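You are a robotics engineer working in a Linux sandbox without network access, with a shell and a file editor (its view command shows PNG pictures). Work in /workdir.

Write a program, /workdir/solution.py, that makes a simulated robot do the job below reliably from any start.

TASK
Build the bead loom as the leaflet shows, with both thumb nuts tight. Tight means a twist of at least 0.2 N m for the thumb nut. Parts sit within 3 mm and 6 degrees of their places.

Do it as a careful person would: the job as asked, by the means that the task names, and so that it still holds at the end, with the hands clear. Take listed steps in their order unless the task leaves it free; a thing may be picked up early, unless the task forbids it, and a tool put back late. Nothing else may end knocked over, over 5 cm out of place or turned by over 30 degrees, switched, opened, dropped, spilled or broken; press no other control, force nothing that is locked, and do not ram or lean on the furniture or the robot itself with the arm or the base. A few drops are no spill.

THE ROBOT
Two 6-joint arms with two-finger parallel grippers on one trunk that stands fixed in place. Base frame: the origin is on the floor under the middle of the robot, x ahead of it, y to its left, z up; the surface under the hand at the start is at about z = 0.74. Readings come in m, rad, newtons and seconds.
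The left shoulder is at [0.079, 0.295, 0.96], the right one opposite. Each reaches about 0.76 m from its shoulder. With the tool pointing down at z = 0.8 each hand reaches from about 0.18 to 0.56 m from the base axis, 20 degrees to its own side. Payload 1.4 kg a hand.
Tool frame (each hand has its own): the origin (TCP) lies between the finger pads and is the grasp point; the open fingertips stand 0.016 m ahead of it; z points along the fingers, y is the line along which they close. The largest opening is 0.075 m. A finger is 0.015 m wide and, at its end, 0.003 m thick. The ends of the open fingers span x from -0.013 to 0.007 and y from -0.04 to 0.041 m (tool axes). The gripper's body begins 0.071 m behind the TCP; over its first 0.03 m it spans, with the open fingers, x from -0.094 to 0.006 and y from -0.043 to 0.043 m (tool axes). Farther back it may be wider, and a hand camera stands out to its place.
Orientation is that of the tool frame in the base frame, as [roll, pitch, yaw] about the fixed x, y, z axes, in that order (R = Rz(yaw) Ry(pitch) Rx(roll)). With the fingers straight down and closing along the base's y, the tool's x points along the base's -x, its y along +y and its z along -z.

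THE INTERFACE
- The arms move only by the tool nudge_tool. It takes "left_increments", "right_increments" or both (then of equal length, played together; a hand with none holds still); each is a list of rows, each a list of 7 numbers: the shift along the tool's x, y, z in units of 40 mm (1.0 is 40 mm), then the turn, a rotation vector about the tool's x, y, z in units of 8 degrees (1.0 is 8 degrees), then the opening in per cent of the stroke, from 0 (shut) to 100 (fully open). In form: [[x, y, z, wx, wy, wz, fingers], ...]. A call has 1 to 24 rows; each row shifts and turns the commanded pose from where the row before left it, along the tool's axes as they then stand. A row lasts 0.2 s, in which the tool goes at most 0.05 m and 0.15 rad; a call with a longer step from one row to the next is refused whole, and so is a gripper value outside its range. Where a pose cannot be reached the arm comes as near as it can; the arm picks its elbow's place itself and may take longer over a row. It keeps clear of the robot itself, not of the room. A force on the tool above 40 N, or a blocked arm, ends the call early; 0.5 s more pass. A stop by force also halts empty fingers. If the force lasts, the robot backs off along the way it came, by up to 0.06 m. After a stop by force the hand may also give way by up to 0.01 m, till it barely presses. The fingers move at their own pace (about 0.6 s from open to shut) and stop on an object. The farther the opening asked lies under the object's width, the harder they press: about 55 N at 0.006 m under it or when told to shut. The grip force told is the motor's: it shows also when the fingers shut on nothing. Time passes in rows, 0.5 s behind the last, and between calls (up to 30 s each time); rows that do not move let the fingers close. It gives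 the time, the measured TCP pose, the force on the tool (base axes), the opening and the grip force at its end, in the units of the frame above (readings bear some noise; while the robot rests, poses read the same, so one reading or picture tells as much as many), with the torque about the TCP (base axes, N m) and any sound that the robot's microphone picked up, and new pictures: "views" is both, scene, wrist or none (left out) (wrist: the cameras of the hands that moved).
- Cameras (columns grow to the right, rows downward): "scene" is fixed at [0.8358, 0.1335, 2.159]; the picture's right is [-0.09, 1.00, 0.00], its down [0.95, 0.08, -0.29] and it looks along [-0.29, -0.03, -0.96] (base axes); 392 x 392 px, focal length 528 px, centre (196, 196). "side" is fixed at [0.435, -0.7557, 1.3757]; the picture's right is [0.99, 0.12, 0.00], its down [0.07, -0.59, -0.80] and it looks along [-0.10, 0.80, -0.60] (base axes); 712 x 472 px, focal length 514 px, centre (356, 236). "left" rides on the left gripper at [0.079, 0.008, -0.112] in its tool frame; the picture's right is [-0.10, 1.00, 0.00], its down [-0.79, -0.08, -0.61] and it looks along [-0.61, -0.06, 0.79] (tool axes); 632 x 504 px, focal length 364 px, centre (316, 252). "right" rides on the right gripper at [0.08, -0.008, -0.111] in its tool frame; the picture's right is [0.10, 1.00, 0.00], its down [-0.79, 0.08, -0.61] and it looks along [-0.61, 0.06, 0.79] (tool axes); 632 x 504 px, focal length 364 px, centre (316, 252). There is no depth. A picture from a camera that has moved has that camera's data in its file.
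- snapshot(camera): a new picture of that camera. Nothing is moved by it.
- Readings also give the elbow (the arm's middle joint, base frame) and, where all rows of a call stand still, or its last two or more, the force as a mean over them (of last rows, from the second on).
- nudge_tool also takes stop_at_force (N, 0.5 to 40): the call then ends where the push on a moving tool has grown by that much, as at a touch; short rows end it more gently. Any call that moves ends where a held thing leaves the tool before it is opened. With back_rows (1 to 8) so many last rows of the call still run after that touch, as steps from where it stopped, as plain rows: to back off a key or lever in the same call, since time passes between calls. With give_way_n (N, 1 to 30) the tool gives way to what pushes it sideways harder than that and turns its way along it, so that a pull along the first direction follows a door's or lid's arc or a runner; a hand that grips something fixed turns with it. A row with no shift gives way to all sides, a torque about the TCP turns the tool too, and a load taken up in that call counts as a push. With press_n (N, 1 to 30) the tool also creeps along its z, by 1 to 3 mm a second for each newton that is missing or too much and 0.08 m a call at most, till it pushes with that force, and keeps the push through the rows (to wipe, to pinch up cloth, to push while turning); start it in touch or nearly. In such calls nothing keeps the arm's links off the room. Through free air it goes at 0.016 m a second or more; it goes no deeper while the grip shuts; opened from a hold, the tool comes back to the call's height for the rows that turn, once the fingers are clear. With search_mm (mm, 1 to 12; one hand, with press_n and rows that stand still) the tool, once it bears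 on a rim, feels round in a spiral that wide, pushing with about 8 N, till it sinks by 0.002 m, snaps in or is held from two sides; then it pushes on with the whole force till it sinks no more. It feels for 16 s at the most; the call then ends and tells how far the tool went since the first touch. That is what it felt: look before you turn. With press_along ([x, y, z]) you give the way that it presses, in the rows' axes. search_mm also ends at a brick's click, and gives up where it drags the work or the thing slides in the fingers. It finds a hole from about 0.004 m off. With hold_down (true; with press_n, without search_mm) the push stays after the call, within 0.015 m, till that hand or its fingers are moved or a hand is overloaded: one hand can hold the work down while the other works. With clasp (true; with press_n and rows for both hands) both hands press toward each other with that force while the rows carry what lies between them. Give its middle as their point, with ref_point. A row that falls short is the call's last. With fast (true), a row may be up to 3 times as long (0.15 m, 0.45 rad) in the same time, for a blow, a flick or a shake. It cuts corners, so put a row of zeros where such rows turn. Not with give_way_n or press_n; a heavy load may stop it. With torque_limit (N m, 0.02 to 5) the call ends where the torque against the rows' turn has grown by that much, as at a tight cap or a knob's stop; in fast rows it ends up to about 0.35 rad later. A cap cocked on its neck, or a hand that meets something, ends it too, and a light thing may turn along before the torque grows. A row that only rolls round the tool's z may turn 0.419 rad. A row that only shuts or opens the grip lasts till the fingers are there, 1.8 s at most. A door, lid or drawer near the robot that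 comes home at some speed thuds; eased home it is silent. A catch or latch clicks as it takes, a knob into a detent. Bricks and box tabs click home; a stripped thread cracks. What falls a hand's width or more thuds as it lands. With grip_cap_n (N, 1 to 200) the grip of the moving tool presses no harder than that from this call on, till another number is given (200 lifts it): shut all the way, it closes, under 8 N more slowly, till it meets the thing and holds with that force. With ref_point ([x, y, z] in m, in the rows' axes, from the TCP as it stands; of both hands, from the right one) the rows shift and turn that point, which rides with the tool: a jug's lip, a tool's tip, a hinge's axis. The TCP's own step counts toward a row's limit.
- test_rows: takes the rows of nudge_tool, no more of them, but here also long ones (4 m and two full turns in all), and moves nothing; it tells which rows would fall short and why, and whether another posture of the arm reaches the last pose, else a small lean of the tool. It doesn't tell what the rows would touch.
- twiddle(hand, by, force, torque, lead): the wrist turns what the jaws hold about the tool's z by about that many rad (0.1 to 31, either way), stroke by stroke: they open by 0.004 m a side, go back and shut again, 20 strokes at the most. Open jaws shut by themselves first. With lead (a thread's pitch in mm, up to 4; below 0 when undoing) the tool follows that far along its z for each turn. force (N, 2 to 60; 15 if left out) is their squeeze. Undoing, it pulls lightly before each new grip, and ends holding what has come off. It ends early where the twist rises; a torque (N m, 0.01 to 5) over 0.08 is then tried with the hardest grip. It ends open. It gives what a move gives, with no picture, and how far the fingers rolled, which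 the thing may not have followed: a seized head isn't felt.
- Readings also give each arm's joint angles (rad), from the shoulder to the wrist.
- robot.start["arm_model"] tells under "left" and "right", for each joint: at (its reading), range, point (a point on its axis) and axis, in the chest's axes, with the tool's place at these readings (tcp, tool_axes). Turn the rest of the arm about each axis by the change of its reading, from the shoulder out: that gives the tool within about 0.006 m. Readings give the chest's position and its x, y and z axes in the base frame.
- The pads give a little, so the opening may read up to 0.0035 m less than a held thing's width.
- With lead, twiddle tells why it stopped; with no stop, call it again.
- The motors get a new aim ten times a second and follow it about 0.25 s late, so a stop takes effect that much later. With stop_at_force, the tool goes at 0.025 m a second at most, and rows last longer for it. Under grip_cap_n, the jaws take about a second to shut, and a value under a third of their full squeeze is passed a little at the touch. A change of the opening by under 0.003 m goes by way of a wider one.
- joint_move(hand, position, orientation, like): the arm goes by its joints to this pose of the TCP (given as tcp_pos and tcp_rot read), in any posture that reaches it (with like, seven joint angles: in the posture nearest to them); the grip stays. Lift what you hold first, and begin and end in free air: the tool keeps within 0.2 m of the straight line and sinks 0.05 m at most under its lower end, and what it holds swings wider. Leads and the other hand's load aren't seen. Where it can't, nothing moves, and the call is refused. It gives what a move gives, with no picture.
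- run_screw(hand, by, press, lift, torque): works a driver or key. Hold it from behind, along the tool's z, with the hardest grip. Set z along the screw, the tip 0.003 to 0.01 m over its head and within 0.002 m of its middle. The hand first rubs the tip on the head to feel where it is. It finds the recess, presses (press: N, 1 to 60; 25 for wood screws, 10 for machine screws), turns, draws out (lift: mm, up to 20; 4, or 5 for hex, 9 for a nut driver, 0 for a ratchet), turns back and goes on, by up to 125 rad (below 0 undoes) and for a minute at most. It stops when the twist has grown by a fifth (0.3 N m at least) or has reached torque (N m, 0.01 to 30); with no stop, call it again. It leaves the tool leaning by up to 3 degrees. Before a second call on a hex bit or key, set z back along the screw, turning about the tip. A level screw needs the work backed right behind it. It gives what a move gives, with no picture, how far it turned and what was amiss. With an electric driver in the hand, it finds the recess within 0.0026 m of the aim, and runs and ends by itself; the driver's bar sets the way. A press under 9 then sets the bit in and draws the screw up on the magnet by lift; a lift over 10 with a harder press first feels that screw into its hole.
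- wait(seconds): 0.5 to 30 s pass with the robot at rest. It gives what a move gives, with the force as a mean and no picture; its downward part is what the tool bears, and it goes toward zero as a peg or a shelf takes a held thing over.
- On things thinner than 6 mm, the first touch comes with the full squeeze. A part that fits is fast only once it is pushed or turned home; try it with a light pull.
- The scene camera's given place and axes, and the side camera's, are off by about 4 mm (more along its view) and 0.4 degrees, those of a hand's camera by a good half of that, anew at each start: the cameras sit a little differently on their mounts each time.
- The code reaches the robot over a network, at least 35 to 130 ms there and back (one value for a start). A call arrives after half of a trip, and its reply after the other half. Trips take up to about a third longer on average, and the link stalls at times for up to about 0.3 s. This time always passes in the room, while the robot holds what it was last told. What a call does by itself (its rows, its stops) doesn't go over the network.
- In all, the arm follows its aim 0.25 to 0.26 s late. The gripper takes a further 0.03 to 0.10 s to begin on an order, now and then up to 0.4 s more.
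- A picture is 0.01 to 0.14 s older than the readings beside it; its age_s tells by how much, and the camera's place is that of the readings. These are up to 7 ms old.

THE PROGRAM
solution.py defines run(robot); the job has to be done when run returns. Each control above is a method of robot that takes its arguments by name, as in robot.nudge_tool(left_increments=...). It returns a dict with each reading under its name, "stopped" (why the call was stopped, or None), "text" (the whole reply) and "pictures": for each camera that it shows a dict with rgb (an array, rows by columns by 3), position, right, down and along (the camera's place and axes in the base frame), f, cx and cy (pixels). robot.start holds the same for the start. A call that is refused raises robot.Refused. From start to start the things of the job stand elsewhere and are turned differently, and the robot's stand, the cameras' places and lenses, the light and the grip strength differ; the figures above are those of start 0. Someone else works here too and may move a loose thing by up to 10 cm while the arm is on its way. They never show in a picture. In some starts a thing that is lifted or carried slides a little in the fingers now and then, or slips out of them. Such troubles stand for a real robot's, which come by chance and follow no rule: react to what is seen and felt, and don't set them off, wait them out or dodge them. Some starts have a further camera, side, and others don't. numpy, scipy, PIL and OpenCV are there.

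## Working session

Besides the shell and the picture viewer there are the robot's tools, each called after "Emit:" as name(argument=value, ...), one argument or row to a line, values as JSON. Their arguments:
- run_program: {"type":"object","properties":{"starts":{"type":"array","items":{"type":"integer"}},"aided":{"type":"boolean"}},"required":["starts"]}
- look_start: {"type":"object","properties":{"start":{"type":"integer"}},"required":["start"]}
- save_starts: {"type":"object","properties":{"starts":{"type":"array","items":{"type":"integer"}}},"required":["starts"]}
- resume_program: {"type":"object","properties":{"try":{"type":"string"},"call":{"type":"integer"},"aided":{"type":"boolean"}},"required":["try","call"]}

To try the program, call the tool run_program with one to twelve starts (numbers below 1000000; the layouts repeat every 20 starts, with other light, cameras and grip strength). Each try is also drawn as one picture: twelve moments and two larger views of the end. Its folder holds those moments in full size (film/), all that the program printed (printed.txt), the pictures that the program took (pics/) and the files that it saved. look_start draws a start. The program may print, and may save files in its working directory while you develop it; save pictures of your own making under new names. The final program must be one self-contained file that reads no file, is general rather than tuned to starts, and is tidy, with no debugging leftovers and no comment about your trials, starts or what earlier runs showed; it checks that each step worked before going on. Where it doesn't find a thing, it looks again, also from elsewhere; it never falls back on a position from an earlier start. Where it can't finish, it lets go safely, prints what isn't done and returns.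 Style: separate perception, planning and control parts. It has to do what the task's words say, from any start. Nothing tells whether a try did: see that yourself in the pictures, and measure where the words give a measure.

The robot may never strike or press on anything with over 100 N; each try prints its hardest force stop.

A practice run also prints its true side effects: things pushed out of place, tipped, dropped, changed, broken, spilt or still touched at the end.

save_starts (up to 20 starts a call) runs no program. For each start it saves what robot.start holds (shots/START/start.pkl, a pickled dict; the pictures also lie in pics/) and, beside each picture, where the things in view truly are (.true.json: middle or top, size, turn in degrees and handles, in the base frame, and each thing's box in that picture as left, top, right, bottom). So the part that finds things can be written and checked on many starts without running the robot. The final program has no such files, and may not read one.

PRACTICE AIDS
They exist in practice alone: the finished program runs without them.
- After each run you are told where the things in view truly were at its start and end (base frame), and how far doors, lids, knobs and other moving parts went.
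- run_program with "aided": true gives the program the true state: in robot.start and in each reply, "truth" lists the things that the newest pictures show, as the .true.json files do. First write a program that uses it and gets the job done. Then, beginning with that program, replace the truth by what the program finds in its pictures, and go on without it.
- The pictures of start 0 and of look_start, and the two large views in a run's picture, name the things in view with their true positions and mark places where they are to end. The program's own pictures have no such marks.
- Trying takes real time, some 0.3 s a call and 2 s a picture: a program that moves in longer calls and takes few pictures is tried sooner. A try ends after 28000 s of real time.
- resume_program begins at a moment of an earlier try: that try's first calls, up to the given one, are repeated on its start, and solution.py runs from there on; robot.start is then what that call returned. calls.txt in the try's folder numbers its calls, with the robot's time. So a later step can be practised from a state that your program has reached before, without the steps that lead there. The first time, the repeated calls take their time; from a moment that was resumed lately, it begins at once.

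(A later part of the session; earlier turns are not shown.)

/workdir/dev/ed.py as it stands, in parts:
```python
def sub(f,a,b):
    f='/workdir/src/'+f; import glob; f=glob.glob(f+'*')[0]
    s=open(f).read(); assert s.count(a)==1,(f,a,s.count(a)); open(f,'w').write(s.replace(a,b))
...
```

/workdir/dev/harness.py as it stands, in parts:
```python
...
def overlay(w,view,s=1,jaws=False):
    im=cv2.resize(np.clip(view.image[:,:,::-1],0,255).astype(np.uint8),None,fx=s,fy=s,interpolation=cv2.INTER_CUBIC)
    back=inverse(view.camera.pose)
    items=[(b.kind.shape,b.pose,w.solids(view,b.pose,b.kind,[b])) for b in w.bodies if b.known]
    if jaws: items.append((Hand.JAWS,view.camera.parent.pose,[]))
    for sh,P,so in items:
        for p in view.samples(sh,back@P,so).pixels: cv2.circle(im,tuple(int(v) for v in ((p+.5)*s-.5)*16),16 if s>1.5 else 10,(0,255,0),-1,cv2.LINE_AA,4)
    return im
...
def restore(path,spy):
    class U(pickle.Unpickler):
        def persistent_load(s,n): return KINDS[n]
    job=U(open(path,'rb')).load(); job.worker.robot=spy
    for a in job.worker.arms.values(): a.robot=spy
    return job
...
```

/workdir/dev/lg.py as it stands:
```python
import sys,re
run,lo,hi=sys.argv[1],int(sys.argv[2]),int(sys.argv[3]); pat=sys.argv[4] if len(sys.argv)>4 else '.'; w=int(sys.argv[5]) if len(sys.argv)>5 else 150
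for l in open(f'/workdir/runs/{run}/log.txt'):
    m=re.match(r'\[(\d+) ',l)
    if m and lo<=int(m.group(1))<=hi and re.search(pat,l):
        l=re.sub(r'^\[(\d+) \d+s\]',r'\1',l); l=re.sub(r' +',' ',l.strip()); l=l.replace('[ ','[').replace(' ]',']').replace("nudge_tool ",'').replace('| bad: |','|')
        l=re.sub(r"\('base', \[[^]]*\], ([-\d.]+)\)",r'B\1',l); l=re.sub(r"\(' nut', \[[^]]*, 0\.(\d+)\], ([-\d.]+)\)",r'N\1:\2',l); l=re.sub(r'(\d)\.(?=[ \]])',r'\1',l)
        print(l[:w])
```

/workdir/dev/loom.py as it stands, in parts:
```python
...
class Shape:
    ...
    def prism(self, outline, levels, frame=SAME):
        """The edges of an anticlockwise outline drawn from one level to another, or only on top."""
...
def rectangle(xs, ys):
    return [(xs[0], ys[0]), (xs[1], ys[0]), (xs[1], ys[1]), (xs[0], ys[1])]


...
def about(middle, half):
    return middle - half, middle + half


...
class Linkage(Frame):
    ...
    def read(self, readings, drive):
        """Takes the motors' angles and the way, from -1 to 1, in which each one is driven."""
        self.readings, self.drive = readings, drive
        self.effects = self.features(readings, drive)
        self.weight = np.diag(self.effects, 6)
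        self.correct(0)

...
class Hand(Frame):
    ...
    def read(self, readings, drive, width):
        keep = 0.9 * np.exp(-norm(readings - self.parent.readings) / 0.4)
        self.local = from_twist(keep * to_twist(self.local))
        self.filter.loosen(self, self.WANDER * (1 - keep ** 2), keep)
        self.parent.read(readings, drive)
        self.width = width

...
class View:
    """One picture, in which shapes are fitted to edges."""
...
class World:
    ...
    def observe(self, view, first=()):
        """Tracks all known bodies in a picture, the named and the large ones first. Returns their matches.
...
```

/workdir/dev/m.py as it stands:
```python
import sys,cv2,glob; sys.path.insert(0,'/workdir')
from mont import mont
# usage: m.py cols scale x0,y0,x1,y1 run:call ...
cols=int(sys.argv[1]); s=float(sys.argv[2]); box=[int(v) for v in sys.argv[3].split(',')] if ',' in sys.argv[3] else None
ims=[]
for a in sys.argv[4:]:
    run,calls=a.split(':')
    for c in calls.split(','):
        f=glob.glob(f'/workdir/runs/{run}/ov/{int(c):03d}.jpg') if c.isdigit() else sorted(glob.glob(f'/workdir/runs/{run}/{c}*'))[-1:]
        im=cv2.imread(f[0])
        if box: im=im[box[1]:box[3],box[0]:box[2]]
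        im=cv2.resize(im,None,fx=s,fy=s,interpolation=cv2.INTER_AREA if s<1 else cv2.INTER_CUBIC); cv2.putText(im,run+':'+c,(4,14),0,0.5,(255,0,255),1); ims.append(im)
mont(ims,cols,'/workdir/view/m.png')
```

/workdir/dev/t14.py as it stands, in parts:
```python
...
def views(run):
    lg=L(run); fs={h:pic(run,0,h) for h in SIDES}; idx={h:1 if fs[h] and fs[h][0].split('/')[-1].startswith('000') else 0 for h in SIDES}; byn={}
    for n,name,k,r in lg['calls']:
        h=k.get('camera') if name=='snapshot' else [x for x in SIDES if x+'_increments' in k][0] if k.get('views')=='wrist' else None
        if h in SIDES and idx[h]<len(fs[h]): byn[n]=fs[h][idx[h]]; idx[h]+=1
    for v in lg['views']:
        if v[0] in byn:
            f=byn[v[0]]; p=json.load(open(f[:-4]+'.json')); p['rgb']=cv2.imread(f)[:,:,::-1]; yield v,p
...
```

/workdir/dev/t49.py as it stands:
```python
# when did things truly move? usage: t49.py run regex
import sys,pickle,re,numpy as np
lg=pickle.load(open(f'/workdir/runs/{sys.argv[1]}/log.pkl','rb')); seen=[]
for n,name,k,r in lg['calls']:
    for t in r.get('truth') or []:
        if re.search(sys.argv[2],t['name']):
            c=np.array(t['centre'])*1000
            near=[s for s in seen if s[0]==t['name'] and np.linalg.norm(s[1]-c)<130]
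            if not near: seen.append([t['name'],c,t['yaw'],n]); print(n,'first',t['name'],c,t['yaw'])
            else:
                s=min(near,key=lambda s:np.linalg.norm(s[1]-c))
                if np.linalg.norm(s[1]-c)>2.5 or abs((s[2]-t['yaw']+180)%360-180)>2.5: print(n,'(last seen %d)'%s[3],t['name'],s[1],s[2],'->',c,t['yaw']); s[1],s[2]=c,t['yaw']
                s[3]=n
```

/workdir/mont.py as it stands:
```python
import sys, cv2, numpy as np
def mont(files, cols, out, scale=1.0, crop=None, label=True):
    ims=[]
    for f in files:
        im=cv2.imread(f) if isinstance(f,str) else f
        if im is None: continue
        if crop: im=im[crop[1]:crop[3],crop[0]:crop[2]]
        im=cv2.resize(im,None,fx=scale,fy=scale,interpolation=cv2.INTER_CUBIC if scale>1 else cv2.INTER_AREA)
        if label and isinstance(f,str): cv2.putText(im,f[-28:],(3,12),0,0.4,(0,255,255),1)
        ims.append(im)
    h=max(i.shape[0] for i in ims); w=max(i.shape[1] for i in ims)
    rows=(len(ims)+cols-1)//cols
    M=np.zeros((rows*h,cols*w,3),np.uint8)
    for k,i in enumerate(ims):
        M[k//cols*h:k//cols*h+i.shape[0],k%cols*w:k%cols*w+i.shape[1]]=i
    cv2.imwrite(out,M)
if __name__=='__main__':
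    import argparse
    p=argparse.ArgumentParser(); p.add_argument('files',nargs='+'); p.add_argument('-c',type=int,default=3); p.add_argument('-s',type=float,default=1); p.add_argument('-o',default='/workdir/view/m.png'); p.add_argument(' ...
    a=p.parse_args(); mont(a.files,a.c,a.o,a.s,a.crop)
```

View /workdir/view/m.png

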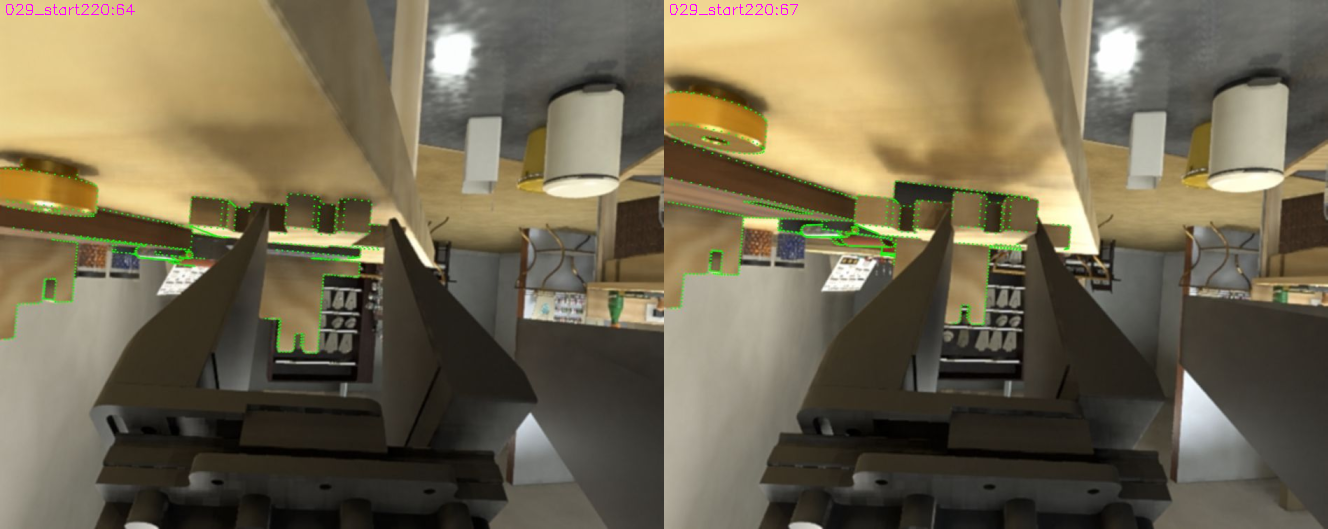

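```bash
cd /workdir && python dev/lg.py 029_start207 176 245 . 170 | grep -v '   see' | head -70
```

```text
178 INJECT nut [489.1 75.4 871.4]
178 TROUBLE the part left the hand
178 LOST nut [489.1 75.4 871.4]
179 !! | heard: thud
179 see l | hand [-0.8 0.4 0.7]
179 sweep nut 0.39 [482.7 -172.1 811.6]
179 swept 1.9s False [([0.294, 0.132, 0.747], 55.0, 0)]
180 see l | hand [-0.1 -0.3 0.2]
180 sweep nut 0.58 [214.8 -64 753]
181 see l | hand [0.1 -0.4 0.5]
186 see r | hand [0.6 0.9 0.7]
186 SWEEP nut 0.25 [240.9 -119.7 753.2] [0.2 -1 0] [0 -0 -1] True 3
186 swept 2.5s False [([0.294, 0.132, 0.747], 55.0, 0)]
190 see l | hand [-0.2 -0.2 0.5]
190 sweep nut 0.78 [402.6 252.1 757.6]
191 see l | hand [0.2 -0.1 -0.3]
192 see l | hand [0.3 0.2 -0.3]
192 SWEEP nut 0.45 [393.6 278.5 759.3] [-0.4 -0.9 0.1] [-0 -0.1 -1] False 3
192 swept 3.0s False [([0.294, 0.132, 0.747], 55.0, 0)]
193 see l | hand [0.7 -0.6 0.7]
193 sweep nut 0.38 [237.1 -152.6 752.9]
193 swept 1.0s False [([0.294, 0.132, 0.747], 55.0, 0)]
195 see l | hand [-0.1 -0.2 -0.2]
195 sweep nut 0.25 [587.5 253.9 756.9]
195 swept 1.2s False [([0.294, 0.132, 0.747], 55.0, 0)]
196 see l | hand [0 -0.7 0.3]
196 sweep nut 0.70 [372.9 210.4 779.5]
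197 see l | hand [0.1 0.4 0.3]
198 see l | hand [-0 -0.4 -0.1]
198 SWEEP nut 0.48 [400.1 266.6 755.6] [0.4 0.9 -0.1] [-0.1 -0.1 -1] False 3
198 swept 2.5s False [([0.294, 0.132, 0.747], 55.0, 0)]
201 see r | hand [-0.5 -0.2 0.9]
201 sweep nut 0.50 [241.5 122.7 752.9]
201 swept 1.0s False [([0.294, 0.132, 0.747], 55.0, 0)]
204 see l | hand [-0.5 -0.2 0.6]
204 sweep nut 0.49 [239.2 -15.4 752.9]
204 swept 1.6s False [([0.294, 0.132, 0.747], 55.0, 0)]
205 see l | hand [0.1 0.2 -0.2]
205 sweep nut 0.30 [526 301.2 775.3]
205 swept 1.4s False [([0.294, 0.132, 0.747], 55.0, 0)]
208 see r | hand [-0.4 -0.3 0.6]
208 sweep nut 0.39 [431.5 -107.5 771.3]
208 swept 1.4s False [([0.294, 0.132, 0.747], 55.0, 0)]
209 see r | hand [-0.2 0.8 -0.5]
209 sweep nut 0.29 [427.9 106.7 790]
209 swept 1.1s False [([0.294, 0.132, 0.747], 55.0, 0)]
210 see r | hand [-0.4 0.4 0.1]
210 sweep nut 0.67 [398.3 -256.5 764.8]
211 see r | hand [0 -0 -0.4]
212 see r | hand [0.1 0 -0.3]
212 SWEEP nut 0.49 [401.5 -251.4 762.3] [0.3 1 0.1] [0 0.1 -1] False 3
212 swept 3.6s False [([0.294, 0.132, 0.747], 55.0, 0)]
214 see r | hand [-0 0 0.4]
214 sweep nut 0.69 [233.2 116.7 752.9]
217 see l | hand [0.7 1 0.4]
219 see l | hand [0.9 -1.2 0.6]
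219 SWEEP nut 0.42 [246.2 133.4 743.5] [1 -0 -0.1] [-0.1 0 -1] False 3
219 swept 4.9s False [([0.294, 0.132, 0.747], 55.0, 0)]
223 see r | hand [0.2 0.1 0.1]
223 sweep nut 0.81 [392 -254.2 776.3]
224 see r | hand [0.2 0.5 -0.3]
225 see r | hand [0.2 0.2 -0.2]
225 SWEEP nut 0.61 [402.3 -251.1 765.9] [0.3 0.9 0.1] [-0 0.1 -1] False 3
225 swept 3.3s True []
225 plan nut right 6.21 8 26
227 see r nut 0.72/50 | hand [-0.4 -0.7 0.1]
229 see r nut 0.69/50 | hand [-0.8 -0.1 -0]
229 aim [-6.1 -3.9 -13.9] 16.14
230 see r nut 0.70/62 | hand [1.6 0.2 -1.1]
230 aim [1.4 -0.4 3.6] 6.23
```

```bash
cd /workdir && python dev/lg.py 029_start222 96 175 . 170 | grep -v '   see' | head -90
```

```text
96 see r cheek 0.76/123 | hand [0.1 -0.6 0.2]
96 done 0
96 plan cheek right 3.62 8 12
99 see r cheek 0.83/101 | bad: cheek 0.26/137 cheek 0.42/49 | hand [0.2 0.8 0.1]
101 see r cheek 0.78/97 | bad: cheek 0.20/114 | hand [-0.6 -0.9 -0.3]
101 aim [4.4 -0.3 4.6] 2.71
102 see r cheek 0.84/102 | bad: cheek 0.33/113 | hand [0.1 -0.2 -0.3]
102 aim [0.9 -1.7 1.3] 2.34
103 see r cheek 0.71/165 | bad: cheek 0.35/152 cheek 0.35/58 | hand [0.2 -0.9 -0.2]
103 aim [1.9 4 -0.4] 4.81
104 see r cheek 0.73/116 | bad: cheek 0.26/100 | hand [-0.4 0.5 0.1]
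104 aim [-0.4 -0.2 1] 0.47
105 see r cheek 0.64/128 | bad: cheek 0.51/93 | hand [-0 -0.8 0.5]
105 at grasp [0.3 -0.8 -0.1]
108 see r cheek 0.79/91 | hand [-0.6 -0.6 -0.2]
108 in hand [1.5 0.7 0.3 0.9 -0.8 0.3] 11.30
110 see r base 0.83/162 cheek 0.79/91 | bad: cheek 0.20/24 | hand [-0.1 -0.1 0.3]
112 see r base 0.81/166 cheek 0.77/92 | bad: cheek 0.25/25 | hand [-0.3 0.4 -0.2]
112 aim [-2.3 -1 -2.2] 0.81
113 see r base 0.84/164 cheek 0.71/92 | bad: cheek 0.32/23 | hand [-0.2 -0.2 0.1]
113 aim [-0.8 0.5 -0.1] 0.35
114 see r base 0.77/166 cheek 0.75/91 | bad: cheek 0.33/23 | hand [-0.2 0.1 -0.8]
114 at [-0.2 0.3 12.4 -0 -0 -0]
114 wiggle
115 see r base 0.76/169 cheek 0.69/88 | bad: cheek 0.29/24 | hand [0.6 -1.4 1.3]
115 at [-1.1 0.3 2.3 0.5 0.5 0]
118 see r base 0.88/139 cheek 0.78/73 | hand [-0.1 1.2 -0.4]
118 seated [-5.8 0.3 0.1 -0.3 4.5 1.8]
120 see r base 0.84/322 cheek 0.69/204 | bad: cheek 0.09/131 cheek 0.16/204 | hand [-0 0.2 0.1]
120 inspect [('cheek', [0.69])]
120 TROUBLE the cheek sits askew
120 plan cheek right 4.28 8 12
121 see r cheek 0.67/97 | bad: cheek 0.11/105 | hand [0.4 1.1 0.1]
123 see r cheek 0.57/97 | bad: cheek 0.22/97 | hand [-0.6 -0.9 -0.2]
123 aim [0.5 2.3 2.7] 0.61
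124 see r cheek 0.73/99 | bad: cheek 0.22/88 | hand [0.1 0.1 0]
124 aim [1.8 1.7 -0.6] 0.92
125 see r cheek 0.65/108 | bad: cheek 0.22/103 | hand [0 0.8 0.1]
125 aim [0.3 -0.6 0.3] 0.09
126 see r cheek 0.72/181 | bad: cheek 0.21/113 | hand [-0.4 -0.1 0.1]
126 at grasp [-0.3 -0.5 1.9]
129 see r cheek 0.79/110 | bad: cheek 0.27/108 | hand [-0.8 -0.2 2.1]
129 in hand [1.3 -0.8 -1.5 -0.1 -1.4 -1] 11.40
131 see r base 0.84/163 cheek 0.76/107 | bad: cheek 0.26/124 | hand [1.4 0.5 0.1]
133 see r base 0.86/166 cheek 0.81/109 | bad: cheek 0.25/133 | hand [-0.7 0 -0.5]
133 aim [-2.4 -1 -0.8] 0.82
134 see r base 0.84/163 cheek 0.78/106 | bad: cheek 0.23/118 | hand [-0.3 -0.2 -0.2]
134 aim [-2.5 -2.5 -2.5] 0.35
135 see r base 0.86/165 cheek 0.77/104 | bad: cheek 0.25/131 | hand [0.1 -0 0.3]
135 aim [-2.2 -0.7 -0.7] 0.56
136 see r base 0.85/165 cheek 0.75/104 | bad: cheek 0.25/129 | hand [-0.5 0 -0.1]
136 aim [-1.6 0.7 -1] 0.44
137 see r base 0.85/165 cheek 0.75/99 | bad: cheek 0.17/125 | hand [-0.7 0.3 -0.1]
137 at [1.2 0.8 12.8 0.1 -0.2 0.1]
137 wiggle
138 see r base 0.83/163 cheek 0.71/94 | bad: cheek 0.26/127 | hand [-0.5 -0.3 0]
138 at [-0.9 -0.3 4.3 0.1 0.3 -0.1]
139 see r base 0.82/164 cheek 0.70/92 | bad: cheek 0.33/123 | hand [-0.2 -0.4 0.3]
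139 at [-0.5 -0.3 0.3 0.1 0.2 -0.1]
142 see r base 0.92/135 cheek 0.76/98 | bad: cheek 0.23/110 | hand [0.2 -0.2 0.1]
142 seated [0 0.8 0.2 0.3 -0.3 1.8]
142 done 0
142 plan cheek left 2.91 8 12
146 see l stand 0.43/40 cheek 0.23/125 | bad: cheek 0.10/193 | hand [-0.8 -0.4 1.8]
146 LOST stand [506.3 146.9 739.7]
146 TROUBLE the cheek is not where it was
147 see l | hand [0 -0.4 -0.4]
147 found stand [485.3 182.1 740] -28.88
147 plan cheek left 1.94 8 30
149 see l stand - cheek 0.90/263 | hand [-0.1 0.8 -0.6]
151 see l stand - cheek 0.88/248 | hand [-0 -0.7 -0]
151 aim [-0.5 0.5 0.6] 0.40
152 see l stand - cheek 0.87/224 | hand [0.8 -0 -0.4]
152 at grasp [-1.2 0.3 0.1]
155 see l cheek 0.86/249 | hand [-0.1 0.3 -0.6]
155 in hand [-0 0.3 -0 -0.1 0.1 -0] 29.30
158 !! | heard: thud
159 INJECT cheek [500.2 158.6 860.5]
159 TROUBLE the part left the hand
159 LOST cheek [500.2 158.6 860.5]
160 see l | bad: cheek 0.21/265 | hand [-0.3 -0.1 -0]
160 sweep cheek 0.36 [489.5 173.5 751.3]
160 swept 12.6s False [([0.489, 0.218, 0.786], -28.0, 14), ([0.486, 0.195, 0.796], -38.0, 28), ([0.599, 0.031, 0.787], 38.0, 0)]
161 see l | bad: cheek 0.35/217 | hand [0 0.2 0.4]
161 sweep cheek 0.85 [490.3 177.7 765.9]
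162 see l | bad: cheek 0.29/262 | hand [-0.4 -0.4 -0.2]
164 see l | bad: cheek 0.38/267 | hand [-0.7 -0.2 0.4]
164 SWEEP cheek 0.70 [490.1 192.5 795.7] [0.3 0.4 0.9] [0.8 -0.6 0] False 3
164 swept 21.1s True [([0.489, 0.218, 0.786], -28.0, 14), ([0.486, 0.195, 0.796], -38.0, 28), ([0.599, 0.031, 0.787], 38.0, 0)]
164 LOST cheek [488.7 176.1 769.7]
```

```bash
cd /workdir && python dev/lg.py 029_start231 320 440 'TROUBLE|LOST|SWEEP|swept .* True|plan|INJECT|found|rake|stage|!!' 170 | head -70; python dev/t49.py 029_start207 nut | tail -5
```

```text
320 rake nut 13.28 left 1.11 [-24.4 5.3 -0]
326 rake from [0.8 -0.9 -2.9]
327 rake to [-22.2 7.7 -3.6]
327 LOST nut [643.9 -7.4 740.7]
330 found nut [637.7 -12 740] 0.00
330 plan nut left 7.48 8 26
343 !! | heard: thud
344 INJECT nut [567 -21.6 875.5]
344 TROUBLE the part left the hand
344 LOST nut [567 -21.6 875.5]
353 SWEEP nut 0.41 [567.7 -21.6 746.8] [0 0 1] [1 0 -0] True 2
360 SWEEP nut 0.43 [567.9 -21.5 746.8] [0 0 1] [1 0 -0] True 2
365 SWEEP nut 0.30 [287.5 1.2 751.9] [1 0 -0] [-0 -0 -1] True 3
369 SWEEP nut 0.43 [568 -21.2 746.7] [0 0 1] [1 0 -0] True 2
380 SWEEP nut 0.43 [291.7 3.6 752.9] [1 -0 -0] [-0 0 -1] True 3
389 SWEEP nut 0.28 [281 -26.5 752.5] [1 -0.1 0] [0 -0 -1] True 3
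396 SWEEP nut 0.54 [447.5 -160.9 759.2] [-0.3 -1 -0.1] [0 0 -1] False 3
396 swept 3.3s True [([0.572, -0.019, 0.747], 51.0, 0)]
396 LOST nut [449.3 -154.4 759.6]
396 TROUBLE the nut cannot be brought to its place
403 SWEEP nut 0.26 [224.7 -12.1 752.6] [-0.6 0.8 0] [-0 0 -1] True 3
407 SWEEP nut 0.32 [448.6 -153.8 765.7] [-0.2 -0.9 -0.2] [0 0.2 -1] False 3
412 SWEEP nut 0.50 [443.1 -162.8 758] [-0.3 -1 -0.1] [0 0 -1] False 3
412 swept 4.3s True [([0.572, -0.019, 0.747], 51.0, 0)]
412 LOST nut [444.9 -156.4 758.4]
412 TROUBLE the nut cannot be brought to its place
417 SWEEP nut 0.88 [567.6 -21.4 746.8] [-0 0 1] [1 -0 0] True 2
417 found nut [567.6 -21.4 740.1] -0.00
417 swept 3.3s True [([0.49, 0.147, 0.787], -95.0, 0), ([0.572, -0.019, 0.747], 51.0, 0)]
417 plan nut left 13.84 5 26
177 first thumb nut [367. -15. 753.] -124.0
178 first thumb nut [ 267. -178.  753.] 59.0
179 first thumb nut [ 170. -398.   14.] 110.0
180 first thumb nut [ -816. -1196.    13.] -144.0
181 (last seen 180) thumb nut [ -816. -1196.    13.] -144.0 -> [ -856. -1226.    13.] 36.0
```

```bash
cd /workdir && python dev/m.py 3 0.5 - 029_start207:225,230 029_start231:396,412 029_start208:153 029_start222:164
```

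```text
(no output)
```

View /workdir/view/m.png

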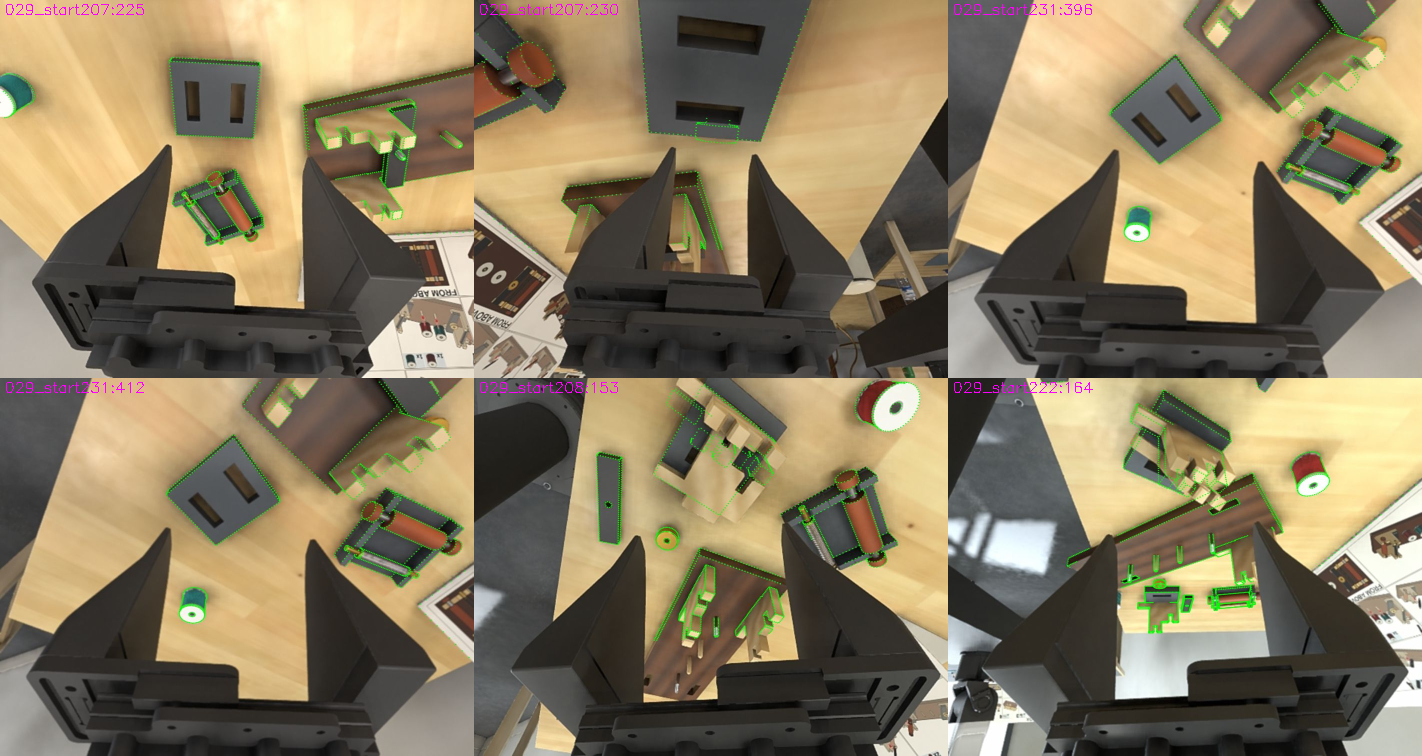

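```bash
cd /workdir && sed -n '/^def base_shape/,$p' src/p1_shapes.py | head -120; cat dev/off.py; cat dev/t47.py
```

```text
def base_shape():
    shape = Shape(4.0)
    shape.box(about(0, 175), about(0, 63.85), (0, BASE_TOP))
    shape.step = 2.5
    for end in (1, -1):
        for row in (1, -1):
            shape.prism(rectangle(about(end * MORTISE_X, 20.45), about(row * MORTISE_Y, 6.4))[::-1], [BASE_TOP])
        shape.lathe([(2.9, BASE_TOP), (2.9, STUD_TOP - 1), (1.9, STUD_TOP), (0, STUD_TOP)], [2], shift(end * STUD_X))
        shape.lathe([(3.4, BASE_TOP), (3.4, PEG_TOP - 1.5), (1.9, PEG_TOP), (0, PEG_TOP)], [2], shift(end * PEG_X))
    return shape


def cheek_shape():
    """The origin lies on the shoulder over the middle of the tenon; the tail points along -x."""
    def notch(middle, half, floor, top):
        return [(middle + half + 2, top), (middle + half, top - 2), (middle + half, floor),
                (middle - half, floor), (middle - half, top - 2), (middle - half - 2, top)]

    shape = Shape(2.5)
    outline = [(-57.9, 0), (-20, 0), (-20, -TENON), (20, -TENON), (20, 0), (39.9, 0), (39.9, 47.85),
               *notch(21.1, 4.3, 29.9, 47.85), (-0.1, 47.85), (-0.1, 71.9), *notch(-15, 3.3, 58, 71.9),
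               (-29.9, 71.9), (-29.9, 11.8), (-57.9, 11.8)]
    shape.prism(outline, about(0, 5.9), turn(X, np.pi / 2))
    for xs, zs in [((-58, 40), (0, 12)), ((-20, 20), (-TENON, 12)), ((-30, 40), (0, 30)), ((-30, 0), (0, 58)),
                   ((-30, -18.3), (0, 72)), ((-11.7, 0), (0, 72)), ((-30, 16.8), (0, 48)), ((25.4, 40), (0, 48))]:
        shape.block(xs, about(0, 5.9), zs)
    return shape


def stand_shape():
    shape = Shape()
    shape.box(about(0, 39.9), about(0, 44.9), (0, 15.1))
    return shape


def rest_shape():
    shape = Shape(4.0)
    shape.box(about(0, 41.15), about(0, 47.9), (0, 4.2))
    for end in (1, -1):
        shape.box(about(end * 45.1, 4), about(0, 47.9), (0, 22.2))
    return shape


def roller_shape():
    shape = Shape()
    half = [(11, 37.3), (3.8, 37.3), (3.8, 52.7), (9.8, 52.7), (9.8, 62.1), (0, 62.1)]
    shape.lathe([(r, -z) for r, z in half[::-1]] + half, [1, 2, 5, 6, 9, 10], ALONG_X)
    return shape


def reed_shape():
    shape = Shape(2.5)
    half = [(5.95, 35.3), (6, 35.3), (6, 37.3), (3, 37.3), (3, 55), (0, 55)]
    shape.lathe([(r, -z) for r, z in half[::-1]] + half, [1, 3, 4, 7, 8, 10], ALONG_X)
    return shape


def bar_shape():
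    shape = Shape(2.5)
    shape.box(about(0, 50.9), about(0, 10.95), (0, BAR_HEIGHT))
    shape.lathe([(10, BAR_HEIGHT), (3.4, BAR_HEIGHT), (3.4, 0)], [1])
    return shape


def nut_shape():
    shape = Shape(1.8)
    shape.lathe([(0, 0), (7, 0), (7, 4.2), (12.9, 4.2), (12.9, NUT_HEIGHT), (3.3, NUT_HEIGHT), (3.3, 0)], [3, 4, 5])
    return shape


def spool_shape():
    shape = Shape(2.0)
    shape.lathe([(0, 0), (16.95, 0), (16.95, 2.6), (16.2, 2.6), (16.2, 32.8), (16.95, 32.8), (16.95, 35.4),
                 (4, 35.4), (4, 0)], [1, 5, 6, 7])
    return shape


LEAFLET_BOARD = shift(z=13) @ turn(Y, -60 * DEG)


def leaflet_shape():
    """The origin lies on the table under the middle of the lower edge; the board leans toward +x."""
    shape = Shape(10.0)
    shape.prism(rectangle((0, 297), about(0, 209)), [0], LEAFLET_BOARD)
    for low in np.arange(-13, 297, 31):
        shape.block((low, low + 31), about(0, 210), (-6, 0), frame=LEAFLET_BOARD)
    return shape


def trunk_shape():
    """The slab that carries the arms and their shoulders, with room to spare."""
    shape = Shape()
    shape.block((-200, 178), about(0, 425), (TABLE, 868))
    for side in (1, -1):
        shape.block((0, 152), about(300 * side, 90), (868, 1050))
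    return shape


# Sections of a finger along the tool's z: z, its lowest x and its thickness.
FINGER = np.array([(16, -6, 3), (0, -19.5, 5.2), (-10, -28.5, 7.5), (-21, -38.5, 11.5), (-52, -67, 25), (-70, -83, 27)])
FINGER_BACK = 7.0
PALM = ((-96, 10), about(0, 52), (-120, -60))
CAMERA_OUTLINE = [(97, -98), (111, -116), (77, -142), (45, -140), (15, -140), (15, -112), (45, -112), (72, -108)]
CAMERA_PLACE = np.array([79.5, 0, -111.4])


def finger_shape(side):
    """A finger with its pad in the plane y = 0, a little enlarged, as something that hides others."""
    shape = Shape(margin=1.5)
    for pair in zip(FINGER, FINGER[1:]):
        shape.solid([(x, side * y, z) for z, low, thick in pair for x in (low, FINGER_BACK) for y in (0, thick)])
    return shape


def palm_shape():
    shape = Shape(margin=1.5)
    shape.block(*PALM)
    return shape


exec(open('/workdir/dev/build.py').read())
from harness import *
from vz import L, crop, mont
def rd(r,h): return pose_of(Rotation.from_euler('xyz',r[h+'_tcp_rot']).as_matrix(),np.array(r[h+'_tcp_pos'])*1000)
from t14 import *
run=sys.argv[1]; ck=sys.argv[2]; calls=[int(x) for x in sys.argv[3].split(',')]
job=restore(f'/workdir/runs/{run}/ck_{ck}.pkl',None); w=job.world
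body=[b for b in w.bodies if not b.found][0]
sweeps=[]; finds=[]; mid=None
for (n,h,q,d,H,C,bs,wd),p in views(run):
    if n in calls:
        t=time.time(); hand=w.hands[h]; hand.read(q,d,wd); v=View(p,hand.camera); w.observe(v)
        sweeps.append(Sweep(w,v,body.kind)); f=best_first(weigh(sweeps[-1:],g) for g in sweeps[-1].guesses(mid))[:6 if mid is None else 4]
        if mid is None: mid=carry(f[0].pose,body.kind.middle)
        finds+=f; print(n,[(round(x.score,2),x.pose[:3,3],x.flat) for x in f[:3]],time.time()-t)
t=time.time()
for x in best_first(weigh(sweeps,g) for g in finds): print(round(x.score,2),carry(x.pose,body.kind.middle),x.pose[:3,2],x.pose[:3,0],x.flat)
print(time.time()-t)
```

```bash
cd /workdir && cat dev/ed.py && cd dev && python - <<'E'
from ed import *
sub('p1','''    shape.box(about(0, 39.9), about(0, 44.9), (0, 15.1))
''','''    shape.box(about(0, 39.9), about(0, 44.9), (0, 15.1))
    for row in (1, -1):
        shape.prism(rectangle(about(0, 20.9), about(row * 24, 6.9))[::-1], [15.1])
''')
E
cat t14.py; cat > t53.py <<'E'
from t14 import *
run=sys.argv[1]; ck=sys.argv[2]; calls=[int(x) for x in sys.argv[3].split(',')]
job=restore(f'/workdir/runs/{run}/ck_{ck}.pkl',None); w=job.world; ims=[]
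for (n,h,q,d,H,C,bs,wd),p in views(run):
    if n in calls:
        hand=w.hands[h]; hand.read(q,d,wd); v=View(p,hand.camera); m=w.observe(v); m=w.observe(v)
        print([(b.kind.name,round(x.score,2),x.count) for b,x in m.items() if x and b.kind is STAND])
        ims.append(overlay(w,v,2)[0:560,330:950])
mont(ims,2,'/workdir/view/m.png')
E
ls ../runs/029_start207/ck*; python t53.py 029_start207 178 225,230
```

```text
def sub(f,a,b):
    f='/workdir/src/'+f; import glob; f=glob.glob(f+'*')[0]
    s=open(f).read(); assert s.count(a)==1,(f,a,s.count(a)); open(f,'w').write(s.replace(a,b))
def cut(f,a,b,new):
    "replace from the start of a up to (not including) b"
    f='/workdir/src/'+f; import glob; f=glob.glob(f+'*')[0]
    s=open(f).read(); assert s.count(a)==1,(f,a,s.count(a)); i=s.index(a); j=s.index(b,i+1) if b else len(s); open(f,'w').write(s[:i]+new+s[j:])
from off import *
import glob,collections
def pic(run,n,h,off=0):
    f=glob.glob(f'/workdir/runs/{run}/pics/*_{h}.png'); return sorted(f)
def views(run):
    lg=L(run); fs={h:pic(run,0,h) for h in SIDES}; idx={h:1 if fs[h] and fs[h][0].split('/')[-1].startswith('000') else 0 for h in SIDES}; byn={}
    for n,name,k,r in lg['calls']:
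        h=k.get('camera') if name=='snapshot' else [x for x in SIDES if x+'_increments' in k][0] if k.get('views')=='wrist' else None
        if h in SIDES and idx[h]<len(fs[h]): byn[n]=fs[h][idx[h]]; idx[h]+=1
    for v in lg['views']:
        if v[0] in byn:
            f=byn[v[0]]; p=json.load(open(f[:-4]+'.json')); p['rgb']=cv2.imread(f)[:,:,::-1]; yield v,p
if __name__=='__main__':
  res=collections.defaultdict(list)
  for run in ['015_start4','015_start7','015_start12','015_start14','015_start16']:
    for (n,h,q,d,H,C,bs),p in views(run):
        if n>320 or run.endswith('4') and 226<n<400: continue
        w=World(); hand=w.hands[h]; hand.width=40
        for k,M in bs: w.add(KINDS[k]).put_on_table(M)
        cam=Frame(w.filter,None,C,np.zeros((6,6))); v=None
        for b in w.bodies:
            P=inverse(C)@b.pose; dist=norm(P[:3,3])
            if b.kind.name in('nut','bar','teal spool','red spool') and abs(b.pose[2,3]-740)<1 and dist<230:
                v=v or View(p,cam); sol=w.solids(v,b.pose,b.kind,[b])+[pl@inverse(inverse(C)@H@shift(y=s*20)) for s in(1,-1) for pl in Hand.FINGERS[s].planes]
                m=v.match(b.kind.shape,P,sol,spread(4,4,4,.1,.1,1))
                if m and m.count>60: res[b.kind.name[-5:]].append((unit(P[:3,3])@P[:3,:3]@m.twist[:3],m.score))
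  for k,x in res.items(): x=np.array(x); print(k,len(x),'ray %.1f +- %.1f score %.2f'%(x[:,0].mean(),x[:,0].std(),x[:,1].mean()))
../runs/029_start207/ck_020.pkl
../runs/029_start207/ck_040.pkl
../runs/029_start207/ck_053.pkl
../runs/029_start207/ck_076.pkl
../runs/029_start207/ck_098.pkl
../runs/029_start207/ck_119.pkl
../runs/029_start207/ck_140.pkl
../runs/029_start207/ck_162.pkl
../runs/029_start207/ck_178.pkl
../runs/029_start207/ck_241.pkl
../runs/029_start207/ck_244.pkl
../runs/029_start207/ck_271.pkl
../runs/029_start207/ck_274.pkl
../runs/029_start207/ck_284.pkl
../runs/029_start207/ck_294.pkl
../runs/029_start207/ck_319.pkl
../runs/029_start207/ck_336.pkl
../runs/029_start207/ck_357.pkl
../runs/029_start207/ck_369.pkl
[('stand', np.float64(0.91), 224)]
[('stand', np.float64(0.89), 153)]
```

View /workdir/view/m.png

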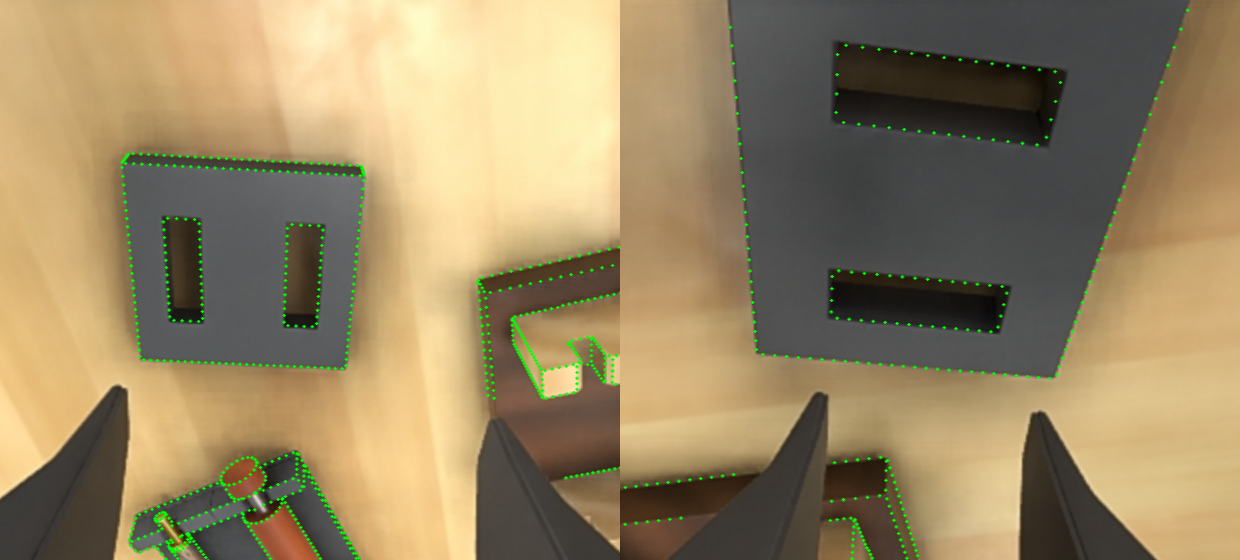

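```bash
cd /workdir/dev && ls ../runs/029_start208/ck* ../runs/029_start222/ck* | tr '\n' ' '; python lg.py 029_start208 149 190 'TROUBLE|LOST|SWEEP|swept .* True' 200 2>/dev/null| head -12; python lg.py 029_start222 164 210 'TROUBLE|LOST|SWEEP|swept .* True|plan' 200 | head -20
```

```text
../runs/029_start208/ck_020.pkl ../runs/029_start208/ck_046.pkl ../runs/029_start208/ck_060.pkl ../runs/029_start208/ck_076.pkl ../runs/029_start208/ck_097.pkl ../runs/029_start208/ck_118.pkl ../runs/029_start208/ck_137.pkl ../runs/029_start208/ck_149.pkl ../runs/029_start208/ck_153.pkl ../runs/029_start208/ck_158.pkl ../runs/029_start208/ck_163.pkl ../runs/029_start208/ck_167.pkl ../runs/029_start208/ck_172.pkl ../runs/029_start208/ck_174.pkl ../runs/029_start208/ck_177.pkl ../runs/029_start208/ck_179.pkl ../runs/029_start208/ck_181.pkl ../runs/029_start208/ck_184.pkl ../runs/029_start222/ck_020.pkl ../runs/029_start222/ck_046.pkl ../runs/029_start222/ck_075.pkl ../runs/029_start222/ck_096.pkl ../runs/029_start222/ck_120.pkl ../runs/029_start222/ck_142.pkl ../runs/029_start222/ck_146.pkl ../runs/029_start222/ck_159.pkl ../runs/029_start222/ck_164.pkl ../runs/029_start222/ck_168.pkl ../runs/029_start222/ck_173.pkl ../runs/029_start222/ck_177.pkl ../runs/029_start222/ck_182.pkl ../runs/029_start222/ck_187.pkl ../runs/029_start222/ck_191.pkl ../runs/029_start222/ck_196.pkl ../runs/029_start222/ck_200.pkl 149 TROUBLE the part left the hand
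149 LOST cheek [435 292.4 882.5]
153 SWEEP cheek 0.85 [428.4 305 761.3] [0.1 1 -0] [1 -0.1 0] False 3
153 swept 22.8s True [([0.422, 0.355, 0.785], -10.0, 0), ([0.43, 0.304, 0.762], -8.0, 90), ([0.566, 0.149, 0.787], 91.0, 0), ([0.476, 0.149, 0.787], 91.0, 0)]
153 LOST cheek [433.2 274.6 761.4]
153 TROUBLE the cheek cannot be brought to its place
158 SWEEP cheek 0.83 [428.3 305.1 761.3] [0.1 1 0] [1 -0.1 0] False 3
158 swept 21.4s True [([0.422, 0.355, 0.785], -10.0, 0), ([0.43, 0.304, 0.762], -8.0, 90), ([0.566, 0.149, 0.787], 91.0, 0), ([0.476, 0.149, 0.787], 91.0, 0)]
158 LOST cheek [433.1 274.6 761.4]
158 TROUBLE the cheek cannot be brought to its place
163 SWEEP cheek 0.84 [428.2 305.1 761.4] [0.1 1 -0] [1 -0.1 0] False 3
163 swept 21.6s True [([0.422, 0.355, 0.785], -10.0, 0), ([0.43, 0.304, 0.762], -8.0, 90), ([0.566, 0.149, 0.787], 91.0, 0), ([0.476, 0.149, 0.787], 91.0, 0)]
164 SWEEP cheek 0.70 [490.1 192.5 795.7] [0.3 0.4 0.9] [0.8 -0.6 0] False 3
164 swept 21.1s True [([0.489, 0.218, 0.786], -28.0, 14), ([0.486, 0.195, 0.796], -38.0, 28), ([0.599, 0.031, 0.787], 38.0, 0)]
164 LOST cheek [488.7 176.1 769.7]
164 TROUBLE the cheek cannot be brought to its place
168 SWEEP cheek 0.69 [490.1 192.6 795.8] [0.3 0.4 0.9] [0.8 -0.6 0] False 3
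168 swept 28.8s True [([0.489, 0.218, 0.786], -28.0, 14), ([0.486, 0.195, 0.796], -38.0, 28), ([0.599, 0.031, 0.787], 38.0, 0)]
168 LOST cheek [488.6 176.2 769.8]
168 TROUBLE the cheek cannot be brought to its place
173 SWEEP cheek 0.68 [490.1 192.7 795.8] [0.3 0.4 0.9] [0.8 -0.6 0] False 3
173 swept 29.0s True [([0.489, 0.218, 0.786], -28.0, 14), ([0.486, 0.195, 0.796], -38.0, 28), ([0.599, 0.031, 0.787], 38.0, 0)]
173 LOST cheek [488.6 176.2 769.7]
173 TROUBLE the cheek cannot be brought to its place
177 SWEEP cheek 0.70 [490.1 192.6 795.7] [0.3 0.4 0.9] [0.8 -0.6 0] False 3
177 swept 31.2s True [([0.489, 0.218, 0.786], -28.0, 14), ([0.486, 0.195, 0.796], -38.0, 28), ([0.599, 0.031, 0.787], 38.0, 0)]
177 LOST cheek [488.6 176.2 769.6]
177 TROUBLE the cheek cannot be brought to its place
182 SWEEP cheek 0.68 [490.1 192.7 795.7] [0.3 0.4 0.9] [0.8 -0.6 0] False 3
182 swept 25.6s True [([0.489, 0.218, 0.786], -28.0, 14), ([0.486, 0.195, 0.796], -38.0, 28), ([0.599, 0.031, 0.787], 38.0, 0)]
182 LOST cheek [488.6 176.2 769.7]
182 TROUBLE the cheek cannot be brought to its place
```

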